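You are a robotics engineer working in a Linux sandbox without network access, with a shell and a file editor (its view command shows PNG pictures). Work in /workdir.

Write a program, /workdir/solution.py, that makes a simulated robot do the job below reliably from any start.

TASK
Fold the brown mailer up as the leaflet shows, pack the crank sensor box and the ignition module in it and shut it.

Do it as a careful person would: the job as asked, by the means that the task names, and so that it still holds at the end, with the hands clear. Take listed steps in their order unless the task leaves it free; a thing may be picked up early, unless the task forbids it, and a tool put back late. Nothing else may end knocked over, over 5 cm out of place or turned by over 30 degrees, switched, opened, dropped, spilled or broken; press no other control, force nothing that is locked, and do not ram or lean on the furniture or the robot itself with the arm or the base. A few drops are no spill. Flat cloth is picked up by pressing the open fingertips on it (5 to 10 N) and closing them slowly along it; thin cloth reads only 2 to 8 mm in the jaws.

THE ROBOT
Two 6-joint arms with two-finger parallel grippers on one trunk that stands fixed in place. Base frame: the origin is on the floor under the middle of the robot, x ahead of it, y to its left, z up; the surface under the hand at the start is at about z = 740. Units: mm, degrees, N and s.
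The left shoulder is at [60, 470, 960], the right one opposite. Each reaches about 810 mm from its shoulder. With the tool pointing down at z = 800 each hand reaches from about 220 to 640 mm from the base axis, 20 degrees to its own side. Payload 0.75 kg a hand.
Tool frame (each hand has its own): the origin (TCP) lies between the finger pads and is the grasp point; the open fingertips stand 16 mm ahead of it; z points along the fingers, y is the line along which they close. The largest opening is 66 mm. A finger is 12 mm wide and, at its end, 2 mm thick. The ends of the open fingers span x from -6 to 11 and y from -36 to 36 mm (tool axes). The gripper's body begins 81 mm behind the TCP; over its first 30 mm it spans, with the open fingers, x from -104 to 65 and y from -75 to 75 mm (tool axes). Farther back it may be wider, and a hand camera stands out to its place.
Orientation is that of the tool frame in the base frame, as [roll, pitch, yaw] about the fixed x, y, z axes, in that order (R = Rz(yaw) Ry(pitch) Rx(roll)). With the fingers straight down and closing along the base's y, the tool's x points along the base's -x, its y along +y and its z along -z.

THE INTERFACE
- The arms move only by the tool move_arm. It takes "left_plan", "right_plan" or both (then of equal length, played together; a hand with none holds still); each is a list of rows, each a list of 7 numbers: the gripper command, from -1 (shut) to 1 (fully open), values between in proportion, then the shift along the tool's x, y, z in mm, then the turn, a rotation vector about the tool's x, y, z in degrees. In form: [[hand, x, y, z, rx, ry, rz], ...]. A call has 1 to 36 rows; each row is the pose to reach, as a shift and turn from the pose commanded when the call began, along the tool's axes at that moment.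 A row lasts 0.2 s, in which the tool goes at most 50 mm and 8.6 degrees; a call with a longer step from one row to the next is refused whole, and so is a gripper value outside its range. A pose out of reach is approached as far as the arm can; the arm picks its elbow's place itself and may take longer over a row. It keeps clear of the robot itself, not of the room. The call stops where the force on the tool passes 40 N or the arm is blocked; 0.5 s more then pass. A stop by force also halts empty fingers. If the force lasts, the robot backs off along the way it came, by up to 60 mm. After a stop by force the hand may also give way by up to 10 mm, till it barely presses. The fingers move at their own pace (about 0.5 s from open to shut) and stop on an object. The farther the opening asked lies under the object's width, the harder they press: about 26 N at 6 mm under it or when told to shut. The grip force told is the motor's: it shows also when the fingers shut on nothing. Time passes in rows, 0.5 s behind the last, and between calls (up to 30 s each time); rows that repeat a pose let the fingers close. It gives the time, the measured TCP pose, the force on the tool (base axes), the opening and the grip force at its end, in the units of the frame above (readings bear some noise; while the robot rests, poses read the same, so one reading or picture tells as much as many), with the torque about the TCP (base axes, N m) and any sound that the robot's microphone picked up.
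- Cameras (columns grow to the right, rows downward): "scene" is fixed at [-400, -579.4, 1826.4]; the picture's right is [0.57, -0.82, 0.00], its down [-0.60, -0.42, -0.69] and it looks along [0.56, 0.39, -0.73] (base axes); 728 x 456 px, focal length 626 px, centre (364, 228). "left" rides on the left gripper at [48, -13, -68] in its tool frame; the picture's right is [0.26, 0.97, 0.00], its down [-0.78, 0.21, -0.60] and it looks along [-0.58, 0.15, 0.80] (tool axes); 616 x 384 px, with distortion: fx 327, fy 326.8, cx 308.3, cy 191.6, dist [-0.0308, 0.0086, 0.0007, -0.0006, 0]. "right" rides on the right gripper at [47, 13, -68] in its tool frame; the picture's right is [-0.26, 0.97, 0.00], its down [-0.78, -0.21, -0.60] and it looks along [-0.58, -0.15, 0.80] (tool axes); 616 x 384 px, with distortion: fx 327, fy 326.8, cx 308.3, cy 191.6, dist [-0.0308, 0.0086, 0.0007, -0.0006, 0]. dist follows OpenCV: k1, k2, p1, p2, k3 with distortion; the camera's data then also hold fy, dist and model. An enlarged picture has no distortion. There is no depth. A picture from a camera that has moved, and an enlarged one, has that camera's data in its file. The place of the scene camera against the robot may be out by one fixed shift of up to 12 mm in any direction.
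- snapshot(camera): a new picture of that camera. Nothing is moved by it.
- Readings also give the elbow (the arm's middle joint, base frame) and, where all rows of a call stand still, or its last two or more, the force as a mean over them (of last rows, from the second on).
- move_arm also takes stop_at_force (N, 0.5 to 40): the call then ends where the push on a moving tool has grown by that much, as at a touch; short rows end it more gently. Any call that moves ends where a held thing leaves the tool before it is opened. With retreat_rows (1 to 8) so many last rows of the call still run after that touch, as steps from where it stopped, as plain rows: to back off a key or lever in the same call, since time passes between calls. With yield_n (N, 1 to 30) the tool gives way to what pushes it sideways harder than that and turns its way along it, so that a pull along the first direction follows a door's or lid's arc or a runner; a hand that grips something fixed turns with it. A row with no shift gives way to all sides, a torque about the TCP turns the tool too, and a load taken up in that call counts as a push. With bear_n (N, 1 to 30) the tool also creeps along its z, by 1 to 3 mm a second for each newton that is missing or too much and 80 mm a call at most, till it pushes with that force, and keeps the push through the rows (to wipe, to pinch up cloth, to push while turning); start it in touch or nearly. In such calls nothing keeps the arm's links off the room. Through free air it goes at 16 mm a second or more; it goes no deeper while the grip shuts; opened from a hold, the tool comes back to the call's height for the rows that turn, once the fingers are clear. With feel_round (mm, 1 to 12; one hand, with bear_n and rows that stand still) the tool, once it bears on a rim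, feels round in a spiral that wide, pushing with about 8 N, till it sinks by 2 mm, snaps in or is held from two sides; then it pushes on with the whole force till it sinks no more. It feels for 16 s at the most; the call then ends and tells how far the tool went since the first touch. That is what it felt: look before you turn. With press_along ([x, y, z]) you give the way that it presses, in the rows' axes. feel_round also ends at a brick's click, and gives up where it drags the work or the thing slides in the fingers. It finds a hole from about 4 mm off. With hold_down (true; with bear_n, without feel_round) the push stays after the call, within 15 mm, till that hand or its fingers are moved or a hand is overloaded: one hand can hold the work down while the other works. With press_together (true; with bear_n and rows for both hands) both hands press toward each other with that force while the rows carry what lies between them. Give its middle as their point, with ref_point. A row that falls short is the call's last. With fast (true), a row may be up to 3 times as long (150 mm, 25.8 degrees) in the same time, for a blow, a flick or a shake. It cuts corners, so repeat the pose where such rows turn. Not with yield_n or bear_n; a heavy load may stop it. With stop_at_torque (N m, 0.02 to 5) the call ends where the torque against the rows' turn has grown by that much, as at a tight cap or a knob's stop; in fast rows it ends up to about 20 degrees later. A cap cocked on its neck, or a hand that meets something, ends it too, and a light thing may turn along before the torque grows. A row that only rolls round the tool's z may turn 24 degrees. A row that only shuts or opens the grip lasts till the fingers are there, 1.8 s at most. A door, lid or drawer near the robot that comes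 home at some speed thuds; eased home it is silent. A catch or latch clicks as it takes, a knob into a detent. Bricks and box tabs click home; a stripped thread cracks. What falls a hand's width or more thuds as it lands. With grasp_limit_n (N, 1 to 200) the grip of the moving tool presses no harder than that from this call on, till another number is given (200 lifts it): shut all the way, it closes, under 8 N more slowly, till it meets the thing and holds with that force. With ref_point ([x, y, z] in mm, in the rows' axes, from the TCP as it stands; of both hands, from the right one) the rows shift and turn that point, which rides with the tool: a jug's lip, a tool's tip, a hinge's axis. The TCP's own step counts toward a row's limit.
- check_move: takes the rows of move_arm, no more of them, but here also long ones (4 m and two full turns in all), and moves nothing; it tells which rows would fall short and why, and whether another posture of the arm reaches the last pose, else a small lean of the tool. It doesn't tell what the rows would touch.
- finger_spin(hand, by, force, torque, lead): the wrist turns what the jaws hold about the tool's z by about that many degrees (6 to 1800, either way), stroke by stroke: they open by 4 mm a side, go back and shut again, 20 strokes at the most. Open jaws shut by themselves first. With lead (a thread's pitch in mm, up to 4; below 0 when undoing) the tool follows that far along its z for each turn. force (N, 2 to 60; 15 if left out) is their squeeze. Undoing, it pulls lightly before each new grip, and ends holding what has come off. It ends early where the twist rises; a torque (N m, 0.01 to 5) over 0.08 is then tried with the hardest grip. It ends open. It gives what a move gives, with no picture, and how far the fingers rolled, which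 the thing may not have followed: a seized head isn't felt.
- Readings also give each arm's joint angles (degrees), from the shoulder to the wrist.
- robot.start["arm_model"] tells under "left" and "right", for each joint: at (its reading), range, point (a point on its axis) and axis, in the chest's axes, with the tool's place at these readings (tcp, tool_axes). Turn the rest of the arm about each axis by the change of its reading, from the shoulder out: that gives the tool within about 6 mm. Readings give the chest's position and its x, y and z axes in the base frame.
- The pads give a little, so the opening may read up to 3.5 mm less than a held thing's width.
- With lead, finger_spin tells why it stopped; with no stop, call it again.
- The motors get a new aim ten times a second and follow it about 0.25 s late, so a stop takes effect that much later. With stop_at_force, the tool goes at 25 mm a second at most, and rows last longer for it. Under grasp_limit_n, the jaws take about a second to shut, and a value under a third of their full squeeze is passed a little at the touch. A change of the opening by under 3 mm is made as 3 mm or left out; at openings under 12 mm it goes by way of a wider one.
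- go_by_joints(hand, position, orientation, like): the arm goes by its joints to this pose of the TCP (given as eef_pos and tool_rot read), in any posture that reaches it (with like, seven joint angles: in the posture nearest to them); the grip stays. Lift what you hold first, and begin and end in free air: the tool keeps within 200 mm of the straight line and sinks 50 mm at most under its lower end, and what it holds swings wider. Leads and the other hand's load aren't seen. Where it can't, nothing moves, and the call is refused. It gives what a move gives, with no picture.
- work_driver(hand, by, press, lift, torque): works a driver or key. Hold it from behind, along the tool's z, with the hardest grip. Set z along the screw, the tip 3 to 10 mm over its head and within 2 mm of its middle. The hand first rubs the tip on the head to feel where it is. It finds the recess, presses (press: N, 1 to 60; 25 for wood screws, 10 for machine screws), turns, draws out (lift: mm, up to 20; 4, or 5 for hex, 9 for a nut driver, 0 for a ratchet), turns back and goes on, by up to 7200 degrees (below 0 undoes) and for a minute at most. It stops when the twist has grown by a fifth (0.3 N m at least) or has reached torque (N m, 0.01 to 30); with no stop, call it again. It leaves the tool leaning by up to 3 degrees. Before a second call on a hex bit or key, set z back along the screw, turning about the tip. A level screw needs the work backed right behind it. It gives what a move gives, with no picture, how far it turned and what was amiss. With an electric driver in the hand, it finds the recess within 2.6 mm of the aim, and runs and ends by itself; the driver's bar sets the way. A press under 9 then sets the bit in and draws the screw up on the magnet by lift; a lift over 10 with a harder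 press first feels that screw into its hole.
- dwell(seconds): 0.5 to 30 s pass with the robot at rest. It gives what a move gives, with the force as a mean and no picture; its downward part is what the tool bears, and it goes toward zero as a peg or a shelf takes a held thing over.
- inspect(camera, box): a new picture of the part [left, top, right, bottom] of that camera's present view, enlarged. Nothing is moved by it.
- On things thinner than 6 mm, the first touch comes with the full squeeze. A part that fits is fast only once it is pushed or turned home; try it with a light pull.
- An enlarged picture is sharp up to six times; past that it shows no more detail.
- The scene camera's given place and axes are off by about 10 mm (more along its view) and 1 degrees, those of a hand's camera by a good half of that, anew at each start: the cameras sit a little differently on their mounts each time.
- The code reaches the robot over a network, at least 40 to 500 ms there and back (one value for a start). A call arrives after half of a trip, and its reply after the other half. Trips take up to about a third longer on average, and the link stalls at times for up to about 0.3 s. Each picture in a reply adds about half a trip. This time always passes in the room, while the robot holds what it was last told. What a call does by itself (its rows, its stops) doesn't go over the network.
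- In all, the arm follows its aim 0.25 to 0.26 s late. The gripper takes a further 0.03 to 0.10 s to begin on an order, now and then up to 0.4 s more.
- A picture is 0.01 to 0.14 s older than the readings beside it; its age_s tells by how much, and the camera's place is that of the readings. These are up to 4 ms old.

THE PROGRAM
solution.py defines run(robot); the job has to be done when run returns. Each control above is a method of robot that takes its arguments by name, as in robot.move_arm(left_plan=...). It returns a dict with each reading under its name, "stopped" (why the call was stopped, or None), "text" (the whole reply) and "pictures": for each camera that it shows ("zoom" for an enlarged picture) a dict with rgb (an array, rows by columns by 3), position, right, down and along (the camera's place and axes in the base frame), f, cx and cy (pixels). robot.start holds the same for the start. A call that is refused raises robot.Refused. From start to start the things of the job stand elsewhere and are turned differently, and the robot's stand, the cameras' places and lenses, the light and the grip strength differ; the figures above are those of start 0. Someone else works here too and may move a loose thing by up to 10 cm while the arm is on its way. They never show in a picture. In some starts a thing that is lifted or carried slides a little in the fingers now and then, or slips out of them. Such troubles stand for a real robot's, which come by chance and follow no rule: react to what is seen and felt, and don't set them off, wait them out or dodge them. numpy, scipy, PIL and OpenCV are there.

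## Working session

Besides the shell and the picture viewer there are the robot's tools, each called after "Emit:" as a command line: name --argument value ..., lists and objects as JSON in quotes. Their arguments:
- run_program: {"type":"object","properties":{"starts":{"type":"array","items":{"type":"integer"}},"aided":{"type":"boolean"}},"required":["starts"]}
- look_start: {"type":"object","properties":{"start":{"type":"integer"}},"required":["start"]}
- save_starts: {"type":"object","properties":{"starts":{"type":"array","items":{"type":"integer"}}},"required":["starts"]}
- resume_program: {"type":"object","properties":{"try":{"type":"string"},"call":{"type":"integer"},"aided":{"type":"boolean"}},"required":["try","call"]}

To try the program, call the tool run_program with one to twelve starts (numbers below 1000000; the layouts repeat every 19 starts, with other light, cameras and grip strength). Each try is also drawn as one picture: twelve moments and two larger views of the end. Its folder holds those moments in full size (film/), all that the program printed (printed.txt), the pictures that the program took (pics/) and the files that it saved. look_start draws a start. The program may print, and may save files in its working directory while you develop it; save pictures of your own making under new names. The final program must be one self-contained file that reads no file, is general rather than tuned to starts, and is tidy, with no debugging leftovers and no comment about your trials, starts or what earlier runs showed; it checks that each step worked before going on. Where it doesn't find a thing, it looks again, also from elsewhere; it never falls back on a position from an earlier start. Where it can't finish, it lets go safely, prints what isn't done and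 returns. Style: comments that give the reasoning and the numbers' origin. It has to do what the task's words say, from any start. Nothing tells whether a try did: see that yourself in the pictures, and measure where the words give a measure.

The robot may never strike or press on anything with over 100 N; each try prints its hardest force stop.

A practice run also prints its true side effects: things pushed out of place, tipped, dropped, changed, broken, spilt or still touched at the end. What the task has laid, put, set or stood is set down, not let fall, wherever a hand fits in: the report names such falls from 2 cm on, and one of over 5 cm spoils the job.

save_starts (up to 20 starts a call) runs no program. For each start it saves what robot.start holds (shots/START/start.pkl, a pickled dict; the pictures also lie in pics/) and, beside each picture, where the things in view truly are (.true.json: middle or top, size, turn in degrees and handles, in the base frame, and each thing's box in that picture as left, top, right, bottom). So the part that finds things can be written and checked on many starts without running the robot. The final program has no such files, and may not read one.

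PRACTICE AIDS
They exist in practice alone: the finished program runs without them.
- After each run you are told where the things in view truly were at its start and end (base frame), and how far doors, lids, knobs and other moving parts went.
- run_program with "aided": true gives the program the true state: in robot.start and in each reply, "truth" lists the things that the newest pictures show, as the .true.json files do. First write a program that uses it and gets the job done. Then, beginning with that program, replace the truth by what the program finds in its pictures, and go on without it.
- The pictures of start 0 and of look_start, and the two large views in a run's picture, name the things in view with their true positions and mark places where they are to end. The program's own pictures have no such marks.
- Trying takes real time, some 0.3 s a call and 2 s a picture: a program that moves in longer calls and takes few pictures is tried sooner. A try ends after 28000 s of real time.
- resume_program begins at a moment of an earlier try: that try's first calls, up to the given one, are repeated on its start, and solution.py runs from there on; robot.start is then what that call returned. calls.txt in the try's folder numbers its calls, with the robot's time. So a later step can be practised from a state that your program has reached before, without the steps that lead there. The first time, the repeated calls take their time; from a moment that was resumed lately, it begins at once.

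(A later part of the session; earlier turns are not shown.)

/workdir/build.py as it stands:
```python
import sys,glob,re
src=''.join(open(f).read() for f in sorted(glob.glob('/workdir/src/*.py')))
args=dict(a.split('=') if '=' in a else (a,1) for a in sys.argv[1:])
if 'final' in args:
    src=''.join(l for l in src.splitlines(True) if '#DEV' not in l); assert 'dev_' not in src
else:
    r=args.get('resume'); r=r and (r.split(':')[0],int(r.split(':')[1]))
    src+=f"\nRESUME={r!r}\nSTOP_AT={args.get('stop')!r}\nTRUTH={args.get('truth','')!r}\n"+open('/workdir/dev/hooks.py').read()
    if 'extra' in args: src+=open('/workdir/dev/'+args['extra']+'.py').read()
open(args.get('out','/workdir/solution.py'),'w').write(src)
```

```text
truly, parts that move: brown mailer left back ear turns from 90 (shut) to 0 (open) degrees: 0 at the start, -46 to 157.4 on the way, 89.5 at the end; brown mailer left outer wall turns from 90 (shut) to 0 (open) degrees: -0 at the start, -0.5 to 90.4 on the way, 89.6 at the end; brown mailer left lid wing turns from 90 (shut) to 0 (open) degrees: 0 at the start, 0 to 154.5 on the way, 90.8 at the end; brown mailer left wall top turns from 90 (shut) to 0 (open) degrees: 0 at the start, -0.1 to 98.5 on the way, 91.7 at the end; brown mailer right inner wall turns from 90 (shut) to 0 (open) degrees: 0 at the start, 0 to 110.6 on the way, 90.4 at the end; brown mailer left inner wall turns from 90 (shut) to 0 (open) degrees: 0 at the start, 0 to 110.9 on the way, 87.7 at the end; brown mailer right lid wing turns from 90 (shut) to 0 (open) degrees: 0 at the start, -19.5 to 157.1 on the way, 90.2 at the end; brown mailer right back ear turns from 90 (shut) to 0 (open) degrees: 0 at the start, -46 to 156.4 on the way, 89.5 at the end
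The mailer is folded, packed and shut.

start 193: the program ran to its end; ended at 1227 s after 645 calls; force stops 0; side effects: none; picture: runs/069_start193/film.png
truly, at the start (base frame, mm): brown mailer middle [356.0, 113.0, 741.0], turned -88.0 degrees; crank sensor box middle [495.0, -188.0, 749.0], turned -142.0 degrees; brown mailer inside top [360.0, 113.0, 743.0], turned -88.0 degrees; ignition module middle [380.0, 426.0, 748.0], turned -135.0 degrees; brown mailer left inner wall middle [348.0, 307.0, 741.0], turned to 0.0 degrees (shut 90.0, open 0.0); brown mailer left wall top middle [350.0, 273.0, 741.0], turned to 0.0 degrees (shut 90.0, open 0.0); brown mailer right front ear middle [276.0, -4.0, 741.0], turned to -0.0 degrees (shut 90.0, open 0.0); brown mailer left back ear middle [435.0, 230.0, 741.0], turned to 0.0 degrees (shut 90.0, open 0.0); brown mailer right wall top middle [362.0, -47.0, 741.0], turned to 0.0 degrees (shut 90.0, open 0.0); brown mailer right outer wall middle [360.0, -12.0, 741.0], turned to -0.0 degrees (shut 90.0, open 0.0); brown mailer left outer wall middle [351.0, 238.0, 741.0], turned to -0.0 degrees (shut 90.0, open 0.0); brown mailer right inner wall middle [363.0, -81.0, 741.0], turned to 0.0 degrees (shut 90.0, open 0.0); brown mailer left lid wing middle [521.0, 224.0, 741.0], turned to 0.0 degrees (shut 90.0, open 0.0); brown mailer front wall middle [270.0, 110.0, 741.0], turned to 0.0 degrees (shut 90.0, open 0.0); brown mailer right back ear middle [444.0, 2.0, 741.0], turned to 0.0 degrees (shut 90.0, open 0.0); brown mailer left front ear middle [267.0, 223.0, 741.0], turned to -0.0 degrees (shut 90.0, open 0.0)
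truly, at the end (base frame, mm): brown mailer middle [418.0, 1.0, 741.0], turned -91.0 degrees; crank sensor box middle [422.0, -28.0, 752.0], turned 180.0 degrees; brown mailer inside top [422.0, 1.0, 743.0], turned -91.0 degrees; ignition module middle [428.0, 29.0, 751.0], turned 179.0 degrees; brown mailer right wall top middle [417.0, -89.0, 805.0], turned to 89.8 degrees (shut 90.0, open 0.0); brown mailer left wall top middle [420.0, 91.0, 805.0], turned to 88.8 degrees (shut 90.0, open 0.0); brown mailer left outer wall middle [420.0, 94.0, 773.0], turned to 89.6 degrees (shut 90.0, open 0.0); brown mailer right outer wall middle [417.0, -93.0, 773.0], turned to 89.6 degrees (shut 90.0, open 0.0); brown mailer left inner wall middle [420.0, 87.0, 774.0], turned to 90.5 degrees (shut 90.0, open 0.0); brown mailer right inner wall middle [417.0, -86.0, 774.0], turned to 89.5 degrees (shut 90.0, open 0.0); brown mailer left lid wing middle [421.0, 82.0, 779.0], turned to 90.7 degrees (shut 90.0, open 0.0); brown mailer right lid wing middle [418.0, -81.0, 779.0], turned to 91.4 degrees (shut 90.0, open 0.0); brown mailer right back ear middle [446.0, -90.0, 771.0], turned to 89.5 degrees (shut 90.0, open 0.0); brown mailer lid middle [419.0, 1.0, 802.0], turned to 91.4 degrees (shut 90.0, open 0.0); brown mailer tuck flap middle [367.0, 2.0, 772.0], turned to 88.2 degrees (shut 90.0, open 0.0); brown mailer front wall middle [364.0, 2.0, 773.0], turned to 89.3 degrees (shut 90.0, open 0.0)
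truly, parts that move: brown mailer left inner wall turns from 90 (shut) to 0 (open) degrees: 0 at the start, 0 to 110.7 on the way, 90.5 at the end; brown mailer left wall top turns from 90 (shut) to 0 (open) degrees: 0 at the start, -0.2 to 99 on the way, 88.8 at the end; brown mailer right front ear turns from 90 (shut) to 0 (open) degrees: -0 at the start, -27.4 to 156.1 on the way, 89.5 at the end; brown mailer left back ear turns from 90 (shut) to 0 (open) degrees: 0 at the start, -34.4 to 156.7 on the way, 89.5 at the end; brown mailer right wall top turns from 90 (shut) to 0 (open) degrees: 0 at the start, -0.2 to 98.6 on the way, 89.8 at the end; brown mailer right outer wall turns from 90 (shut) to 0 (open) degrees: -0 at the start, -0.1 to 90.4 on the way, 89.6 at the end; brown mailer left outer wall turns from 90 (shut) to 0 (open) degrees: -0 at the start, -0.8 to 90.4 on the way, 89.6 at the end; brown mailer right inner wall turns from 90 (shut) to 0 (open) degrees: 0 at the start, 0 to 110.4 on the way, 89.5 at the end
The mailer is folded, packed and shut.

start 194: the program ran to its end; ended at 1236 s after 616 calls; force stops 0; side effects: none; picture: runs/069_start194/film.png
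truly, at the start (base frame, mm): brown mailer middle [314.0, 37.0, 741.0], turned -104.0 degrees; crank sensor box middle [549.0, -250.0, 749.0], turned 88.0 degrees; brown mailer inside top [318.0, 36.0, 743.0], turned -104.0 degrees; ignition module middle [293.0, 405.0, 748.0], turned -1.0 degrees; brown mailer right back ear middle [367.0, -94.0, 741.0], turned to 0.0 degrees (shut 90.0, open 0.0); brown mailer right wall top middle [274.0, -117.0, 741.0], turned to 0.0 degrees (shut 90.0, open 0.0); brown mailer right outer wall middle [283.0, -84.0, 741.0], turned to -0.0 degrees (shut 90.0, open 0.0); brown mailer right inner wall middle [266.0, -151.0, 741.0], turned to 0.0 degrees (shut 90.0, open 0.0); brown mailer left inner wall middle [363.0, 225.0, 741.0], turned to 0.0 degrees (shut 90.0, open 0.0); brown mailer right lid wing middle [452.0, -107.0, 741.0], turned to 0.0 degrees (shut 90.0, open 0.0); brown mailer left wall top middle [354.0, 192.0, 741.0], turned to 0.0 degrees (shut 90.0, open 0.0); brown mailer left outer wall middle [345.0, 158.0, 741.0], turned to -0.0 degrees (shut 90.0, open 0.0); brown mailer back wall middle [397.0, 16.0, 741.0], turned to -0.0 degrees (shut 90.0, open 0.0); brown mailer right front ear middle [204.0, -52.0, 741.0], turned to -0.0 degrees (shut 90.0, open 0.0); brown mailer left front ear middle [261.0, 169.0, 741.0], turned to -0.0 degrees (shut 90.0, open 0.0); brown mailer left back ear middle [424.0, 127.0, 741.0], turned to 0.0 degrees (shut 90.0, open 0.0)
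truly, at the end (base frame, mm): brown mailer middle [415.0, -1.0, 741.0], turned -91.0 degrees; crank sensor box middle [418.0, -34.0, 752.0], turned 1.0 degrees; brown mailer inside top [419.0, -1.0, 743.0], turned -91.0 degrees; ignition module middle [417.0, 30.0, 751.0], turned -1.0 degrees; brown mailer right wall top middle [413.0, -91.0, 805.0], turned to 89.0 degrees (shut 90.0, open 0.0); brown mailer left wall top middle [417.0, 89.0, 805.0], turned to 89.0 degrees (shut 90.0, open 0.0); brown mailer right outer wall middle [413.0, -94.0, 773.0], turned to 89.6 degrees (shut 90.0, open 0.0); brown mailer left outer wall middle [417.0, 93.0, 773.0], turned to 89.6 degrees (shut 90.0, open 0.0); brown mailer right inner wall middle [413.0, -87.0, 774.0], turned to 90.4 degrees (shut 90.0, open 0.0); brown mailer right lid wing middle [414.0, -82.0, 779.0], turned to 91.0 degrees (shut 90.0, open 0.0); brown mailer left inner wall middle [417.0, 86.0, 774.0], turned to 90.4 degrees (shut 90.0, open 0.0); brown mailer left lid wing middle [418.0, 81.0, 779.0], turned to 90.5 degrees (shut 90.0, open 0.0); brown mailer lid middle [415.0, -1.0, 802.0], turned to 91.5 degrees (shut 90.0, open 0.0); brown mailer tuck flap middle [364.0, 0.0, 772.0], turned to 88.1 degrees (shut 90.0, open 0.0); brown mailer front wall middle [360.0, 0.0, 773.0], turned to 89.3 degrees (shut 90.0, open 0.0); brown mailer back wall middle [468.0, -2.0, 773.0], turned to 91.0 degrees (shut 90.0, open 0.0)
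truly, parts that move: brown mailer right back ear turns from 90 (shut) to 0 (open) degrees: 0 at the start, -35.3 to 160.5 on the way, 89.5 at the end; brown mailer right wall top turns from 90 (shut) to 0 (open) degrees: 0 at the start, -0.3 to 97.2 on the way, 89 at the end; brown mailer right outer wall turns from 90 (shut) to 0 (open) degrees: -0 at the start, -0.1 to 90.6 on the way, 89.6 at the end; brown mailer right inner wall turns from 90 (shut) to 0 (open) degrees: 0 at the start, 0 to 110.8 on the way, 90.4 at the end; brown mailer left inner wall turns from 90 (shut) to 0 (open) degrees: 0 at the start, 0 to 110.5 on the way, 90.4 at the end; brown mailer right lid wing turns from 90 (shut) to 0 (open) degrees: 0 at the start, -19.1 to 155.4 on the way, 91 at the end; brown mailer left wall top turns from 90 (shut) to 0 (open) degrees: 0 at the start, -0.3 to 99.1 on the way, 89 at the end; brown mailer left outer wall turns from 90 (shut) to 0 (open) degrees: -0 at the start, -0.2 to 90.4 on the way, 89.6 at the end
The mailer is folded, packed and shut.

start 195: the program ran to its end; ended at 1168 s after 621 calls; force stops 0; side effects: none; picture: runs/069_start195/film.png
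truly, at the start (base frame, mm): brown mailer middle [270.0, 52.0, 741.0], turned -87.0 degrees; crank sensor box middle [347.0, -348.0, 749.0], turned 85.0 degrees; brown mailer inside top [274.0, 52.0, 743.0], turned -87.0 degrees; ignition module middle [398.0, 285.0, 748.0], turned -151.0 degrees; brown mailer left back ear middle [347.0, 170.0, 741.0], turned to 0.0 degrees (shut 90.0, open 0.0); brown mailer back wall middle [355.0, 56.0, 741.0], turned to -0.0 degrees (shut 90.0, open 0.0); brown mailer left outer wall middle [262.0, 176.0, 741.0], turned to -0.0 degrees (shut 90.0, open 0.0); brown mailer left wall top middle [260.0, 211.0, 741.0], turned to 0.0 degrees (shut 90.0, open 0.0); brown mailer left lid wing middle [433.0, 166.0, 741.0], turned to 0.0 degrees (shut 90.0, open 0.0); brown mailer lid middle [439.0, 61.0, 741.0], turned to -0.0 degrees (shut 90.0, open 0.0); brown mailer left inner wall middle [258.0, 245.0, 741.0], turned to 0.0 degrees (shut 90.0, open 0.0); brown mailer left front ear middle [179.0, 160.0, 741.0], turned to -0.0 degrees (shut 90.0, open 0.0); brown mailer right outer wall middle [277.0, -73.0, 741.0], turned to -0.0 degrees (shut 90.0, open 0.0); brown mailer right wall top middle [279.0, -108.0, 741.0], turned to 0.0 degrees (shut 90.0, open 0.0); brown mailer front wall middle [185.0, 47.0, 741.0], turned to 0.0 degrees (shut 90.0, open 0.0); brown mailer right inner wall middle [281.0, -142.0, 741.0], turned to 0.0 degrees (shut 90.0, open 0.0)
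truly, at the end (base frame, mm): brown mailer middle [406.0, 2.0, 741.0], turned -91.0 degrees; crank sensor box middle [409.0, -28.0, 752.0], turned -1.0 degrees; brown mailer inside top [410.0, 2.0, 743.0], turned -91.0 degrees; ignition module middle [414.0, 36.0, 751.0], turned 179.0 degrees; brown mailer right wall top middle [404.0, -88.0, 805.0], turned to 90.0 degrees (shut 90.0, open 0.0); brown mailer left wall top middle [408.0, 92.0, 805.0], turned to 89.6 degrees (shut 90.0, open 0.0); brown mailer right outer wall middle [404.0, -91.0, 773.0], turned to 89.6 degrees (shut 90.0, open 0.0); brown mailer right inner wall middle [404.0, -84.0, 774.0], turned to 89.4 degrees (shut 90.0, open 0.0); brown mailer left outer wall middle [408.0, 96.0, 773.0], turned to 89.6 degrees (shut 90.0, open 0.0); brown mailer right lid wing middle [405.0, -79.0, 779.0], turned to 91.1 degrees (shut 90.0, open 0.0); brown mailer right back ear middle [434.0, -89.0, 771.0], turned to 89.5 degrees (shut 90.0, open 0.0); brown mailer left inner wall middle [408.0, 88.0, 774.0], turned to 89.8 degrees (shut 90.0, open 0.0); brown mailer left lid wing middle [409.0, 84.0, 779.0], turned to 90.6 degrees (shut 90.0, open 0.0); brown mailer lid middle [406.0, 2.0, 802.0], turned to 91.5 degrees (shut 90.0, open 0.0); brown mailer tuck flap middle [355.0, 3.0, 772.0], turned to 88.1 degrees (shut 90.0, open 0.0); brown mailer front wall middle [352.0, 3.0, 773.0], turned to 89.4 degrees (shut 90.0, open 0.0)
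truly, parts that move: brown mailer left back ear turns from 90 (shut) to 0 (open) degrees: 0 at the start, -36.5 to 155 on the way, 89.5 at the end; brown mailer back wall turns from 90 (shut) to 0 (open) degrees: -0 at the start, -0 to 150.2 on the way, 91 at the end; brown mailer left outer wall turns from 90 (shut) to 0 (open) degrees: -0 at the start, -0.5 to 90.4 on the way, 89.6 at the end; brown mailer left wall top turns from 90 (shut) to 0 (open) degrees: 0 at the start, -0.2 to 99.3 on the way, 89.6 at the end; brown mailer left lid wing turns from 90 (shut) to 0 (open) degrees: 0 at the start, 0 to 154.1 on the way, 90.6 at the end; brown mailer lid turns from 90 (shut) to 0 (open) degrees: -0 at the start, -1.9 to 91.5 on the way, 91.5 at the end; brown mailer left inner wall turns from 90 (shut) to 0 (open) degrees: 0 at the start, 0 to 107.6 on the way, 89.8 at the end; brown mailer left front ear turns from 90 (shut) to 0 (open) degrees: -0 at the start, -27 to 157 on the way, 89.5 at the end
The mailer is folded, packed and shut.

start 196: the program ran to its end; ended at 1105 s after 620 calls; force stops 0; side effects: none; picture: runs/069_start196/film.png
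truly, at the start (base frame, mm): brown mailer middle [293.0, 96.0, 741.0], turned -64.0 degrees; crank sensor box middle [520.0, -202.0, 749.0], turned -31.0 degrees; brown mailer inside top [297.0, 98.0, 743.0], turned -64.0 degrees; ignition module middle [289.0, 438.0, 748.0], turned -126.0 degrees; brown mailer right front ear middle [267.0, -43.0, 741.0], turned to -0.0 degrees (shut 90.0, open 0.0); brown mailer right outer wall middle [348.0, -16.0, 741.0], turned to -0.0 degrees (shut 90.0, open 0.0); brown mailer right wall top middle [363.0, -48.0, 741.0], turned to 0.0 degrees (shut 90.0, open 0.0); brown mailer right inner wall middle [378.0, -79.0, 741.0], turned to 0.0 degrees (shut 90.0, open 0.0); brown mailer front wall middle [217.0, 59.0, 741.0], turned to 0.0 degrees (shut 90.0, open 0.0); brown mailer right back ear middle [419.0, 30.0, 741.0], turned to 0.0 degrees (shut 90.0, open 0.0); brown mailer back wall middle [371.0, 133.0, 741.0], turned to -0.0 degrees (shut 90.0, open 0.0); brown mailer left lid wing middle [400.0, 265.0, 741.0], turned to 0.0 degrees (shut 90.0, open 0.0); brown mailer left back ear middle [319.0, 235.0, 741.0], turned to 0.0 degrees (shut 90.0, open 0.0); brown mailer left front ear middle [168.0, 162.0, 741.0], turned to -0.0 degrees (shut 90.0, open 0.0); brown mailer right lid wing middle [492.0, 75.0, 741.0], turned to 0.0 degrees (shut 90.0, open 0.0); brown mailer left outer wall middle [239.0, 208.0, 741.0], turned to -0.0 degrees (shut 90.0, open 0.0)
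truly, at the end (base frame, mm): brown mailer middle [405.0, 2.0, 741.0], turned -92.0 degrees; crank sensor box middle [408.0, -28.0, 752.0], turned -2.0 degrees; brown mailer inside top [409.0, 2.0, 743.0], turned -92.0 degrees; ignition module middle [411.0, 29.0, 751.0], turned 178.0 degrees; brown mailer left wall top middle [408.0, 92.0, 805.0], turned to 89.4 degrees (shut 90.0, open 0.0); brown mailer right wall top middle [402.0, -88.0, 805.0], turned to 88.7 degrees (shut 90.0, open 0.0); brown mailer left outer wall middle [408.0, 95.0, 773.0], turned to 89.6 degrees (shut 90.0, open 0.0); brown mailer right outer wall middle [402.0, -92.0, 773.0], turned to 89.6 degrees (shut 90.0, open 0.0); brown mailer left inner wall middle [408.0, 88.0, 774.0], turned to 89.9 degrees (shut 90.0, open 0.0); brown mailer left lid wing middle [409.0, 83.0, 779.0], turned to 90.6 degrees (shut 90.0, open 0.0); brown mailer right inner wall middle [402.0, -85.0, 774.0], turned to 90.7 degrees (shut 90.0, open 0.0); brown mailer right lid wing middle [403.0, -80.0, 779.0], turned to 91.0 degrees (shut 90.0, open 0.0); brown mailer right back ear middle [431.0, -89.0, 771.0], turned to 89.5 degrees (shut 90.0, open 0.0); brown mailer lid middle [405.0, 2.0, 802.0], turned to 91.5 degrees (shut 90.0, open 0.0); brown mailer tuck flap middle [354.0, 4.0, 772.0], turned to 88.1 degrees (shut 90.0, open 0.0); brown mailer front wall middle [351.0, 4.0, 773.0], turned to 89.3 degrees (shut 90.0, open 0.0)
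truly, parts that move: brown mailer right front ear turns from 90 (shut) to 0 (open) degrees: -0 at the start, -24 to 159.3 on the way, 89.5 at the end; brown mailer right outer wall turns from 90 (shut) to 0 (open) degrees: -0 at the start, -0 to 90.5 on the way, 89.6 at the end; brown mailer right wall top turns from 90 (shut) to 0 (open) degrees: 0 at the start, -0.3 to 95.8 on the way, 88.7 at the end; brown mailer right inner wall turns from 90 (shut) to 0 (open) degrees: 0 at the start, 0 to 110.8 on the way, 90.7 at the end; brown mailer front wall turns from 90 (shut) to 0 (open) degrees: 0 at the start, 0 to 147.2 on the way, 89.3 at the end; brown mailer right back ear turns from 90 (shut) to 0 (open) degrees: 0 at the start, -37.3 to 156.3 on the way, 89.5 at the end; brown mailer back wall turns from 90 (shut) to 0 (open) degrees: -0 at the start, -0 to 150.5 on the way, 91 at the end; brown mailer left lid wing turns from 90 (shut) to 0 (open) degrees: 0 at the start, -9.3 to 155 on the way, 90.6 at the end
The mailer is folded, packed and shut.

start 197: the program ran to its end; ended at 1091 s after 624 calls; force stops 0; side effects: none; picture: runs/069_start197/film.png
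truly, at the start (base frame, mm): brown mailer middle [355.0, -34.0, 741.0], turned -81.0 degrees; crank sensor box middle [332.0, -392.0, 749.0], turned -169.0 degrees; brown mailer inside top [359.0, -33.0, 743.0], turned -81.0 degrees; ignition module middle [374.0, 292.0, 748.0], turned -9.0 degrees; brown mailer left wall top middle [330.0, 124.0, 741.0], turned to 0.0 degrees (shut 90.0, open 0.0); brown mailer left outer wall middle [335.0, 90.0, 741.0], turned to -0.0 degrees (shut 90.0, open 0.0); brown mailer left inner wall middle [324.0, 158.0, 741.0], turned to 0.0 degrees (shut 90.0, open 0.0); brown mailer left back ear middle [420.0, 92.0, 741.0], turned to 0.0 degrees (shut 90.0, open 0.0); brown mailer left front ear middle [254.0, 65.0, 741.0], turned to -0.0 degrees (shut 90.0, open 0.0); brown mailer left lid wing middle [506.0, 97.0, 741.0], turned to 0.0 degrees (shut 90.0, open 0.0); brown mailer back wall middle [440.0, -20.0, 741.0], turned to -0.0 degrees (shut 90.0, open 0.0); brown mailer front wall middle [271.0, -47.0, 741.0], turned to 0.0 degrees (shut 90.0, open 0.0); brown mailer right wall top middle [380.0, -191.0, 741.0], turned to 0.0 degrees (shut 90.0, open 0.0); brown mailer right inner wall middle [386.0, -225.0, 741.0], turned to 0.0 degrees (shut 90.0, open 0.0); brown mailer right outer wall middle [375.0, -157.0, 741.0], turned to -0.0 degrees (shut 90.0, open 0.0); brown mailer right front ear middle [290.0, -159.0, 741.0], turned to -0.0 degrees (shut 90.0, open 0.0)
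truly, at the end (base frame, mm): brown mailer middle [414.0, -1.0, 741.0], turned -91.0 degrees; crank sensor box middle [416.0, -33.0, 752.0], turned -180.0 degrees; brown mailer inside top [418.0, -1.0, 743.0], turned -91.0 degrees; ignition module middle [416.0, 29.0, 751.0], turned -1.0 degrees; brown mailer left wall top middle [415.0, 89.0, 805.0], turned to 89.9 degrees (shut 90.0, open 0.0); brown mailer right wall top middle [413.0, -91.0, 805.0], turned to 89.2 degrees (shut 90.0, open 0.0); brown mailer left outer wall middle [415.0, 92.0, 773.0], turned to 89.6 degrees (shut 90.0, open 0.0); brown mailer right outer wall middle [413.0, -95.0, 773.0], turned to 89.6 degrees (shut 90.0, open 0.0); brown mailer left inner wall middle [415.0, 85.0, 774.0], turned to 89.4 degrees (shut 90.0, open 0.0); brown mailer left lid wing middle [416.0, 81.0, 779.0], turned to 90.7 degrees (shut 90.0, open 0.0); brown mailer right inner wall middle [413.0, -87.0, 774.0], turned to 90.1 degrees (shut 90.0, open 0.0); brown mailer right lid wing middle [414.0, -83.0, 779.0], turned to 90.5 degrees (shut 90.0, open 0.0); brown mailer right back ear middle [442.0, -91.0, 771.0], turned to 89.5 degrees (shut 90.0, open 0.0); brown mailer lid middle [414.0, -1.0, 802.0], turned to 91.5 degrees (shut 90.0, open 0.0); brown mailer tuck flap middle [363.0, -1.0, 772.0], turned to 88.1 degrees (shut 90.0, open 0.0); brown mailer front wall middle [359.0, 0.0, 773.0], turned to 89.4 degrees (shut 90.0, open 0.0)
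truly, parts that move: brown mailer left wall top turns from 90 (shut) to 0 (open) degrees: 0 at the start, -0.1 to 98.9 on the way, 89.9 at the end; brown mailer left outer wall turns from 90 (shut) to 0 (open) degrees: -0 at the start, -0.5 to 90.5 on the way, 89.6 at the end; brown mailer left inner wall turns from 90 (shut) to 0 (open) degrees: 0 at the start, 0 to 110.6 on the way, 89.4 at the end; brown mailer left back ear turns from 90 (shut) to 0 (open) degrees: 0 at the start, -41 to 160 on the way, 89.5 at the end; brown mailer left front ear turns from 90 (shut) to 0 (open) degrees: -0 at the start, -26.4 to 160 on the way, 89.5 at the end; brown mailer left lid wing turns from 90 (shut) to 0 (open) degrees: 0 at the start, 0 to 154.6 on the way, 90.7 at the end; brown mailer back wall turns from 90 (shut) to 0 (open) degrees: -0 at the start, -0 to 151.3 on the way, 91 at the end; brown mailer front wall turns from 90 (shut) to 0 (open) degrees: 0 at the start, 0 to 148 on the way, 89.4 at the end
The mailer is folded, packed and shut.

start 198: the program ran to its end; ended at 1214 s after 616 calls; force stops 0; side effects: none; picture: runs/069_start198/film.png
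truly, at the start (base frame, mm): brown mailer middle [344.0, 110.0, 741.0], turned -126.0 degrees; crank sensor box middle [400.0, -240.0, 749.0], turned 130.0 degrees; brown mailer inside top [347.0, 108.0, 743.0], turned -126.0 degrees; ignition module middle [366.0, 478.0, 748.0], turned -14.0 degrees; brown mailer right back ear middle [346.0, -32.0, 741.0], turned to 0.0 degrees (shut 90.0, open 0.0); brown mailer left inner wall middle [457.0, 268.0, 741.0], turned to 0.0 degrees (shut 90.0, open 0.0); brown mailer right lid wing middle [420.0, -74.0, 741.0], turned to 0.0 degrees (shut 90.0, open 0.0); brown mailer right outer wall middle [271.0, 8.0, 741.0], turned to -0.0 degrees (shut 90.0, open 0.0); brown mailer right wall top middle [250.0, -20.0, 741.0], turned to 0.0 degrees (shut 90.0, open 0.0); brown mailer left wall top middle [437.0, 240.0, 741.0], turned to 0.0 degrees (shut 90.0, open 0.0); brown mailer back wall middle [413.0, 60.0, 741.0], turned to -0.0 degrees (shut 90.0, open 0.0); brown mailer right inner wall middle [230.0, -48.0, 741.0], turned to 0.0 degrees (shut 90.0, open 0.0); brown mailer left front ear middle [342.0, 251.0, 741.0], turned to -0.0 degrees (shut 90.0, open 0.0); brown mailer lid middle [481.0, 11.0, 741.0], turned to -0.0 degrees (shut 90.0, open 0.0); brown mailer left outer wall middle [417.0, 211.0, 741.0], turned to -0.0 degrees (shut 90.0, open 0.0); brown mailer right front ear middle [209.0, 67.0, 741.0], turned to -0.0 degrees (shut 90.0, open 0.0)
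truly, at the end (base frame, mm): brown mailer middle [421.0, 1.0, 741.0], turned -92.0 degrees; crank sensor box middle [422.0, -26.0, 752.0], turned 178.0 degrees; brown mailer inside top [425.0, 1.0, 743.0], turned -92.0 degrees; ignition module middle [425.0, 32.0, 751.0], turned -1.0 degrees; brown mailer left wall top middle [424.0, 91.0, 805.0], turned to 88.1 degrees (shut 90.0, open 0.0); brown mailer right wall top middle [418.0, -89.0, 805.0], turned to 88.1 degrees (shut 90.0, open 0.0); brown mailer left outer wall middle [424.0, 95.0, 773.0], turned to 89.6 degrees (shut 90.0, open 0.0); brown mailer right outer wall middle [418.0, -92.0, 773.0], turned to 89.6 degrees (shut 90.0, open 0.0); brown mailer left inner wall middle [424.0, 88.0, 774.0], turned to 91.3 degrees (shut 90.0, open 0.0); brown mailer right inner wall middle [418.0, -85.0, 774.0], turned to 91.3 degrees (shut 90.0, open 0.0); brown mailer left lid wing middle [425.0, 83.0, 779.0], turned to 90.5 degrees (shut 90.0, open 0.0); brown mailer right lid wing middle [420.0, -79.0, 779.0], turned to 93.0 degrees (shut 90.0, open 0.0); brown mailer right back ear middle [447.0, -90.0, 771.0], turned to 89.5 degrees (shut 90.0, open 0.0); brown mailer lid middle [422.0, 1.0, 802.0], turned to 91.5 degrees (shut 90.0, open 0.0); brown mailer tuck flap middle [370.0, 3.0, 772.0], turned to 88.1 degrees (shut 90.0, open 0.0); brown mailer front wall middle [367.0, 3.0, 773.0], turned to 89.3 degrees (shut 90.0, open 0.0)
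truly, parts that move: brown mailer right back ear turns from 90 (shut) to 0 (open) degrees: 0 at the start, -38.9 to 155.1 on the way, 89.5 at the end; brown mailer left inner wall turns from 90 (shut) to 0 (open) degrees: 0 at the start, 0 to 111.2 on the way, 91.3 at the end; brown mailer right lid wing turns from 90 (shut) to 0 (open) degrees: 0 at the start, -19.2 to 158.2 on the way, 93 at the end; brown mailer right outer wall turns from 90 (shut) to 0 (open) degrees: -0 at the start, -0.1 to 90.4 on the way, 89.6 at the end; brown mailer right wall top turns from 90 (shut) to 0 (open) degrees: 0 at the start, -0.2 to 95.7 on the way, 88.1 at the end; brown mailer left wall top turns from 90 (shut) to 0 (open) degrees: 0 at the start, -0.1 to 99 on the way, 88.1 at the end; brown mailer back wall turns from 90 (shut) to 0 (open) degrees: -0 at the start, -0 to 150.7 on the way, 91.1 at the end; brown mailer right inner wall turns from 90 (shut) to 0 (open) degrees: 0 at the start, 0 to 111.9 on the way, 91.3 at the end
Trying again: the ignition module has gone
The mailer is folded, packed and shut.

start 199: the program ran to its end; ended at 417 s after 253 calls; force stops 0; side effects: none; picture: runs/069_start199/film.png
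truly, at the start (base frame, mm): brown mailer middle [369.0, -103.0, 741.0], turned -95.0 degrees; crank sensor box middle [471.0, -358.0, 749.0], turned -122.0 degrees; brown mailer inside top [373.0, -103.0, 743.0], turned -95.0 degrees; ignition module middle [452.0, 157.0, 748.0], turned 115.0 degrees; brown mailer left wall top middle [384.0, 56.0, 741.0], turned to 0.0 degrees (shut 90.0, open 0.0); brown mailer left outer wall middle [381.0, 21.0, 741.0], turned to -0.0 degrees (shut 90.0, open 0.0); brown mailer left inner wall middle [387.0, 90.0, 741.0], turned to 0.0 degrees (shut 90.0, open 0.0); brown mailer left front ear middle [296.0, 18.0, 741.0], turned to -0.0 degrees (shut 90.0, open 0.0); brown mailer left back ear middle [463.0, 3.0, 741.0], turned to 0.0 degrees (shut 90.0, open 0.0); brown mailer front wall middle [284.0, -95.0, 741.0], turned to 0.0 degrees (shut 90.0, open 0.0); brown mailer right inner wall middle [352.0, -296.0, 741.0], turned to 0.0 degrees (shut 90.0, open 0.0); brown mailer right back ear middle [443.0, -224.0, 741.0], turned to 0.0 degrees (shut 90.0, open 0.0); brown mailer right wall top middle [355.0, -262.0, 741.0], turned to 0.0 degrees (shut 90.0, open 0.0); brown mailer right lid wing middle [529.0, -223.0, 741.0], turned to 0.0 degrees (shut 90.0, open 0.0); brown mailer back wall middle [455.0, -111.0, 741.0], turned to -0.0 degrees (shut 90.0, open 0.0); brown mailer right outer wall middle [358.0, -228.0, 741.0], turned to -0.0 degrees (shut 90.0, open 0.0)
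truly, at the end (base frame, mm): brown mailer middle [353.0, 2.0, 742.0], turned -88.0 degrees; crank sensor box middle [542.0, -365.0, 749.0], turned 164.0 degrees; brown mailer inside top [357.0, 2.0, 744.0], turned -88.0 degrees; ignition module middle [544.0, 364.0, 748.0], turned -164.0 degrees; brown mailer left inner wall middle [348.0, 196.0, 743.0], turned to 0.1 degrees (shut 90.0, open 0.0); brown mailer right inner wall middle [359.0, -192.0, 743.0], turned to 0.1 degrees (shut 90.0, open 0.0); brown mailer left wall top middle [349.0, 162.0, 743.0], turned to -0.1 degrees (shut 90.0, open 0.0); brown mailer right wall top middle [358.0, -158.0, 743.0], turned to -0.1 degrees (shut 90.0, open 0.0); brown mailer left outer wall middle [350.0, 127.0, 743.0], turned to 0.3 degrees (shut 90.0, open 0.0); brown mailer left front ear middle [269.0, 113.0, 755.0], turned to 0.0 degrees (shut 90.0, open 0.0); brown mailer right outer wall middle [357.0, -123.0, 742.0], turned to 0.1 degrees (shut 90.0, open 0.0); brown mailer right front ear middle [275.0, -114.0, 755.0], turned to 0.0 degrees (shut 90.0, open 0.0); brown mailer left back ear middle [434.0, 118.0, 742.0], turned to 0.1 degrees (shut 90.0, open 0.0); brown mailer right back ear middle [441.0, -109.0, 742.0], turned to 0.0 degrees (shut 90.0, open 0.0); brown mailer right lid wing middle [526.0, -94.0, 755.0], turned to 35.9 degrees (shut 90.0, open 0.0); brown mailer left lid wing middle [520.0, 112.0, 742.0], turned to -0.0 degrees (shut 90.0, open 0.0)
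truly, parts that move: brown mailer left wall top turns from 90 (shut) to 0 (open) degrees: 0 at the start, -0.2 to 0 on the way, -0.1 at the end; brown mailer left outer wall turns from 90 (shut) to 0 (open) degrees: -0 at the start, -0 to 0.7 on the way, 0.3 at the end; brown mailer left inner wall turns from 90 (shut) to 0 (open) degrees: 0 at the start, 0 to 0.2 on the way, 0.1 at the end; brown mailer left front ear turns from 90 (shut) to 0 (open) degrees: -0 at the start, -0 to -0 on the way, 0 at the end; brown mailer left back ear turns from 90 (shut) to 0 (open) degrees: 0 at the start, 0 to 0.1 on the way, 0.1 at the end; brown mailer front wall turns from 90 (shut) to 0 (open) degrees: 0 at the start, 0 to 56.4 on the way, 21.8 at the end; brown mailer right inner wall turns from 90 (shut) to 0 (open) degrees: 0 at the start, 0 to 0.4 on the way, 0.1 at the end; brown mailer right back ear turns from 90 (shut) to 0 (open) degrees: 0 at the start, 0 to 0 on the way, 0 at the end
Stopped: could not raise the back wall. Not done: crease the walls, fold the front and back wall, fold the ears, roll in the side walls, pack the goods, fold the tuck flap and the wings, shut the lid
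```

View /workdir/runs/069_start199/film.png

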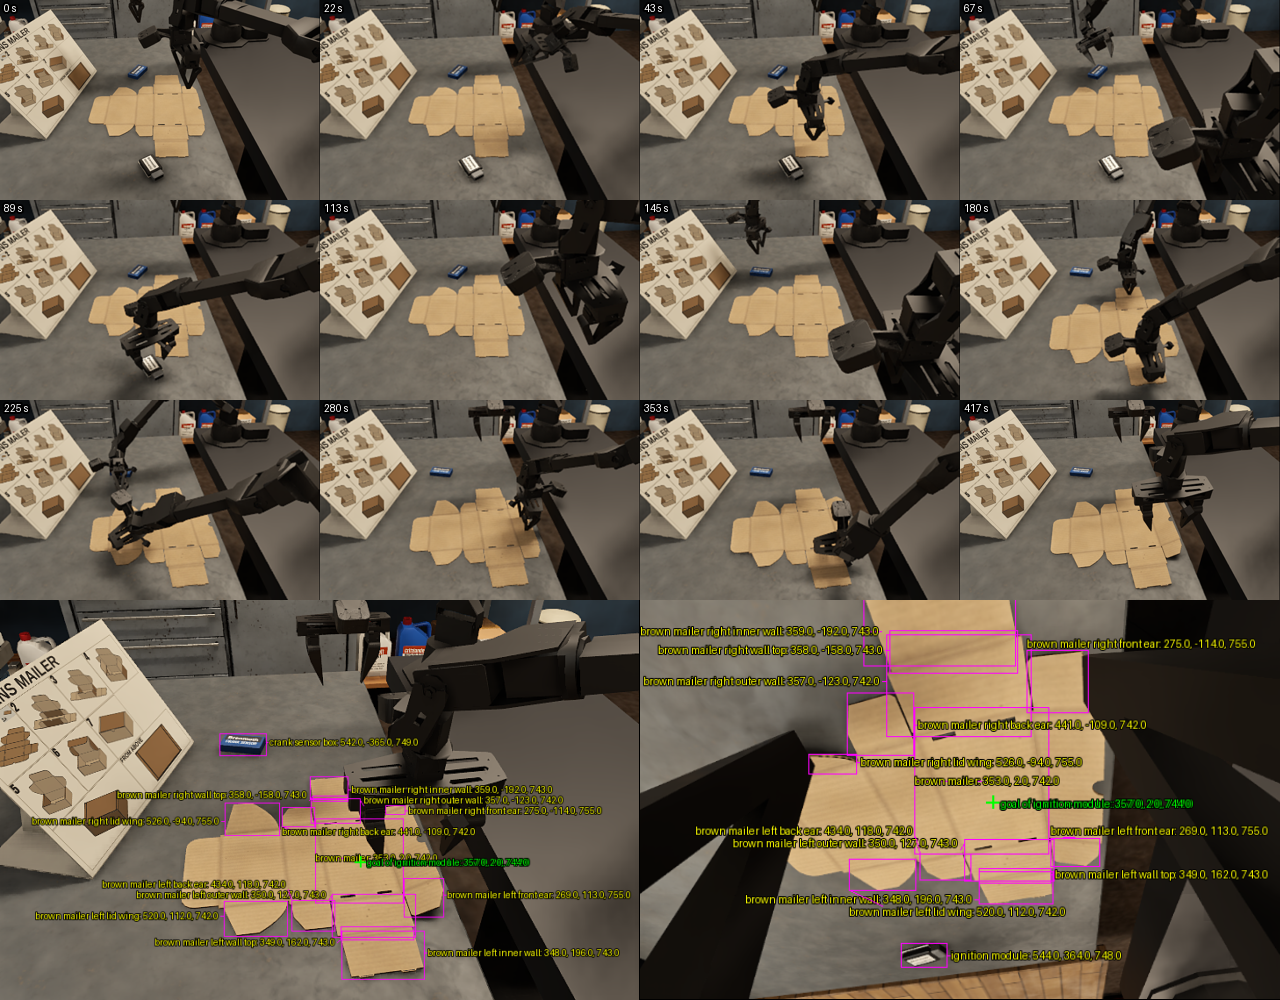

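View /workdir/runs/069_start190/film.png

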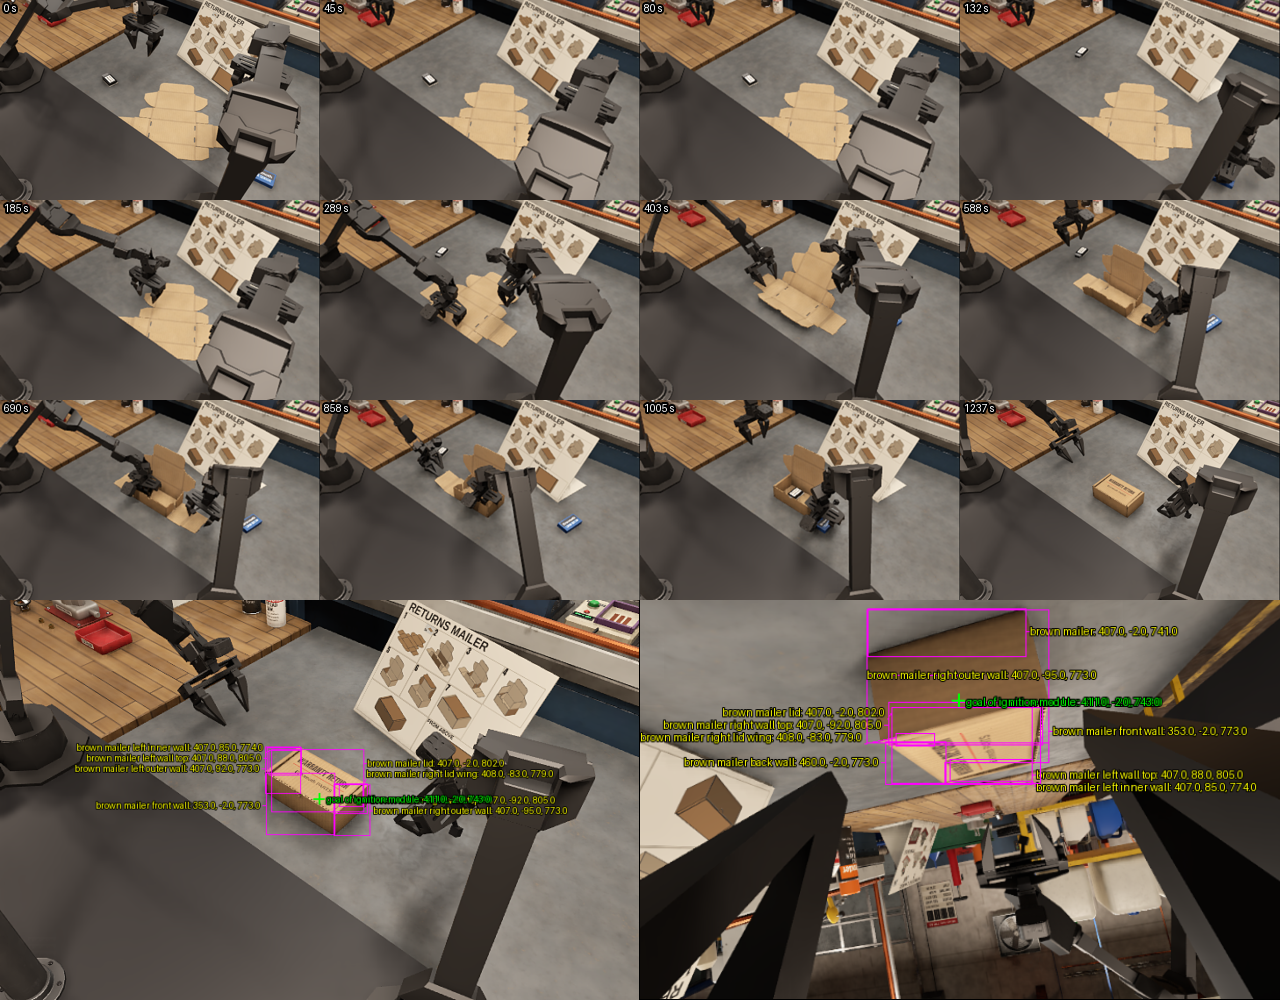

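```bash
cd /workdir && cp solution.py dev/sol_069_final.py && cp -r src dev/src_069 && ls runs/069_start199 runs/069_start199/pics | tail -40; sed -n 150,260p runs/069_start199/calls.txt | cut -c1-110
```

```text
077_left.json
077_left.png
083_left.json
083_left.png
100_left.json
100_left.png
104_right.json
104_right.png
106_right.json
106_right.png
110_right.json
110_right.png
116_right.json
116_right.png
130_right.json
130_right.png
133_left.json
133_left.png
150_left.json
150_left.png
166_left.json
166_left.png
176_right.json
176_right.png
198_right.json
198_right.png
219_right.json
219_right.png
231_right.json
231_right.png
249_right.json
249_right.png
254_right.json
254_right.png
268_right.json
268_right.png
280_right.json
280_right.png
292_right.json
292_right.png
150 208.7 s move_arm
151 209.8 s move_arm
152 212.9 s move_arm
153 216.0 s move_arm
154 217.5 s move_arm
155 219.0 s move_arm
156 220.2 s move_arm
157 221.2 s move_arm
158 223.3 s go_by_joints
159 224.8 s move_arm
160 225.9 s move_arm
161 227.0 s move_arm
162 229.1 s move_arm
163 231.9 s move_arm
164 233.5 s move_arm
165 235.6 s go_by_joints
166 235.8 s snapshot
167 238.6 s go_by_joints
168 239.9 s move_arm
169 241.0 s move_arm
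170 242.1 s move_arm
171 243.2 s move_arm
172 246.3 s move_arm
173 249.4 s move_arm
174 250.6 s move_arm
175 251.7 s move_arm
176 253.6 s go_by_joints
177 255.1 s move_arm
178 256.2 s move_arm
179 257.3 s move_arm
180 259.4 s move_arm
181 262.1 s move_arm
182 263.8 s move_arm
183 265.9 s go_by_joints
184 266.1 s snapshot
185 268.0 s move_arm
186 272.3 s move_arm
187 274.2 s go_by_joints
188 275.9 s go_by_joints
189 277.8 s move_arm
190 278.9 s move_arm
191 280.0 s move_arm
192 281.1 s move_arm
193 282.7 s move_arm
194 283.6 s go_by_joints
195 283.8 s snapshot
196 286.2 s go_by_joints
197 287.7 s move_arm
198 288.8 s move_arm
199 289.9 s move_arm
200 291.0 s move_arm
201 293.6 s move_arm
202 298.7 s move_arm
203 301.6 s move_arm
204 302.6 s move_arm
205 306.9 s move_arm
206 308.6 s go_by_joints
207 311.1 s move_arm
208 312.4 s move_arm
209 313.8 s move_arm
210 316.0 s go_by_joints
211 316.2 s snapshot
212 319.8 s go_by_joints
213 321.5 s move_arm
214 323.0 s move_arm
215 323.9 s go_by_joints
216 324.1 s snapshot
217 326.5 s go_by_joints
218 328.0 s move_arm
219 329.2 s move_arm
220 330.3 s move_arm
221 331.4 s move_arm
222 333.9 s move_arm
223 339.6 s move_arm
224 345.2 s dwell
225 348.4 s move_arm
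226 349.8 s move_arm
227 352.6 s go_by_joints
228 352.7 s snapshot
229 356.0 s go_by_joints
230 357.5 s move_arm
231 358.6 s move_arm
232 359.8 s move_arm
233 362.3 s move_arm
234 368.0 s move_arm
235 373.7 s dwell
236 376.8 s move_arm
237 378.1 s move_arm
238 380.8 s go_by_joints
239 381.0 s snapshot
240 384.2 s go_by_joints
241 385.7 s move_arm
242 386.8 s move_arm
243 387.9 s move_arm
244 390.4 s move_arm
245 396.2 s move_arm
246 401.9 s dwell
247 405.0 s move_arm
248 406.3 s move_arm
249 409.0 s go_by_joints
250 409.2 s snapshot
251 411.4 s move_arm
252 414.5 s move_arm
253 417.2 s go_by_joints
```

```bash
cd /workdir && python3 build.py stop=fold_walls && cat dev/mv2.py
```

```text
"""print the moves of a run between two calls: goal and actual tips in the mailer's frame"""
import sys,pickle,glob,numpy as np
np.set_printoptions(precision=0,suppress=True,linewidth=200)
d=glob.glob(f'/workdir/runs/{sys.argv[1]}')[0]; a,b=int(sys.argv[2]),int(sys.argv[3]); sides=[{'l':1,'r':-1}[c] for c in (sys.argv[4] if len(sys.argv)>4 else 'lr')]
f=lambda v:' '.join(f'{x:.0f}' for x in v)
for n,tag,c,r,g,p in pickle.load(open(d+'/moves.pkl','rb')):
    if a<=n<=b:
        y=np.radians(p[2]); R=np.array([[np.cos(y),np.sin(y),0],[-np.sin(y),np.cos(y),0],[0,0,1]]); o=np.array([p[0],p[1],740]); s=f'{n} {c[:4]} t{r["time"]:.0f}'
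        for k in sides:
            h='left' if k>0 else 'right'; goal,act=g[k]
            s+=f' | {h[0]} aim {f(R@(goal[0]-o))} off {f(R@(act[0]-goal[0]))} F {f(R@np.array(r[h+"_ft_force"]))} w{r[h+"_gripper_width"]:.0f}'
        T={t['name'].replace('brown mailer ',''):t for t in r.get('truth',[])}
        if len(sys.argv)>5:
            s+=' ||'+''.join(f" {''.join(w[0] for w in k.split())}={T[k]['now']:.0f}" for k in sys.argv[5].split(',') if k in T)
            for k in ('back wall','front wall'):
                if k in T: s+=f" {k[0]}w@"+f(R@(np.array(T[k]['pivot'])-o)); break
        print(s,(r.get('stopped') or '')[:60],r.get('heard',''))
```

Emit:
run_program --starts '[199]' --aided true

```text
start 199: the program ran to its end; ended at 333 s after 214 calls; force stops 0; side effects: none; picture: runs/070_start199/film.png
truly, at the start (base frame, mm): brown mailer middle [369.0, -103.0, 741.0], turned -95.0 degrees; crank sensor box middle [471.0, -358.0, 749.0], turned -122.0 degrees; brown mailer inside top [373.0, -103.0, 743.0], turned -95.0 degrees; ignition module middle [452.0, 157.0, 748.0], turned 115.0 degrees; brown mailer left wall top middle [384.0, 56.0, 741.0], turned to 0.0 degrees (shut 90.0, open 0.0); brown mailer left outer wall middle [381.0, 21.0, 741.0], turned to -0.0 degrees (shut 90.0, open 0.0); brown mailer left inner wall middle [387.0, 90.0, 741.0], turned to 0.0 degrees (shut 90.0, open 0.0); brown mailer left front ear middle [296.0, 18.0, 741.0], turned to -0.0 degrees (shut 90.0, open 0.0); brown mailer left back ear middle [463.0, 3.0, 741.0], turned to 0.0 degrees (shut 90.0, open 0.0); brown mailer front wall middle [284.0, -95.0, 741.0], turned to 0.0 degrees (shut 90.0, open 0.0); brown mailer right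 inner wall middle [352.0, -296.0, 741.0], turned to 0.0 degrees (shut 90.0, open 0.0); brown mailer right back ear middle [443.0, -224.0, 741.0], turned to 0.0 degrees (shut 90.0, open 0.0); brown mailer right wall top middle [355.0, -262.0, 741.0], turned to 0.0 degrees (shut 90.0, open 0.0); brown mailer right lid wing middle [529.0, -223.0, 741.0], turned to 0.0 degrees (shut 90.0, open 0.0); brown mailer back wall middle [455.0, -111.0, 741.0], turned to -0.0 degrees (shut 90.0, open 0.0); brown mailer right outer wall middle [358.0, -228.0, 741.0], turned to -0.0 degrees (shut 90.0, open 0.0)
truly, at the end (base frame, mm): brown mailer middle [356.0, -9.0, 741.0], turned -92.0 degrees; crank sensor box middle [540.0, -366.0, 749.0], turned 164.0 degrees; brown mailer inside top [360.0, -9.0, 743.0], turned -92.0 degrees; ignition module middle [546.0, 363.0, 748.0], turned -165.0 degrees; brown mailer right lid wing middle [464.0, -117.0, 842.0], turned to 14.6 degrees (shut 90.0, open 0.0); brown mailer left lid wing middle [476.0, 92.0, 839.0], turned to 0.1 degrees (shut 90.0, open 0.0); brown mailer left inner wall middle [363.0, 185.0, 743.0], turned to 0.1 degrees (shut 90.0, open 0.0); brown mailer right inner wall middle [350.0, -203.0, 742.0], turned to 0.2 degrees (shut 90.0, open 0.0); brown mailer left wall top middle [362.0, 151.0, 742.0], turned to -0.1 degrees (shut 90.0, open 0.0); brown mailer right wall top middle [351.0, -168.0, 742.0], turned to -0.2 degrees (shut 90.0, open 0.0); brown mailer left back ear middle [431.0, 102.0, 767.0], turned to 0.1 degrees (shut 90.0, open 0.0); brown mailer right back ear middle [423.0, -125.0, 767.0], turned to 0.0 degrees (shut 90.0, open 0.0); brown mailer left outer wall middle [361.0, 116.0, 742.0],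 turned to 0.7 degrees (shut 90.0, open 0.0); brown mailer right outer wall middle [352.0, -134.0, 742.0], turned to 0.2 degrees (shut 90.0, open 0.0); brown mailer left front ear middle [279.0, 108.0, 755.0], turned to 0.0 degrees (shut 90.0, open 0.0); brown mailer right front ear middle [271.0, -119.0, 755.0], turned to 0.0 degrees (shut 90.0, open 0.0)
truly, parts that move: brown mailer left wall top turns from 90 (shut) to 0 (open) degrees: 0 at the start, -0.2 to 0 on the way, -0.1 at the end; brown mailer left outer wall turns from 90 (shut) to 0 (open) degrees: -0 at the start, -0 to 0.8 on the way, 0.7 at the end; brown mailer left inner wall turns from 90 (shut) to 0 (open) degrees: 0 at the start, 0 to 0.2 on the way, 0.1 at the end; brown mailer left front ear turns from 90 (shut) to 0 (open) degrees: -0 at the start, -0 to -0 on the way, 0 at the end; brown mailer left back ear turns from 90 (shut) to 0 (open) degrees: 0 at the start, 0 to 0.1 on the way, 0.1 at the end; brown mailer front wall turns from 90 (shut) to 0 (open) degrees: 0 at the start, 0 to 61.5 on the way, 25.6 at the end; brown mailer right inner wall turns from 90 (shut) to 0 (open) degrees: 0 at the start, 0 to 0.3 on the way, 0.2 at the end; brown mailer right back ear turns from 90 (shut) to 0 (open) degrees: 0 at the start, 0 to 0 on the way, 0 at the end
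The mailer is folded, packed and shut.
```

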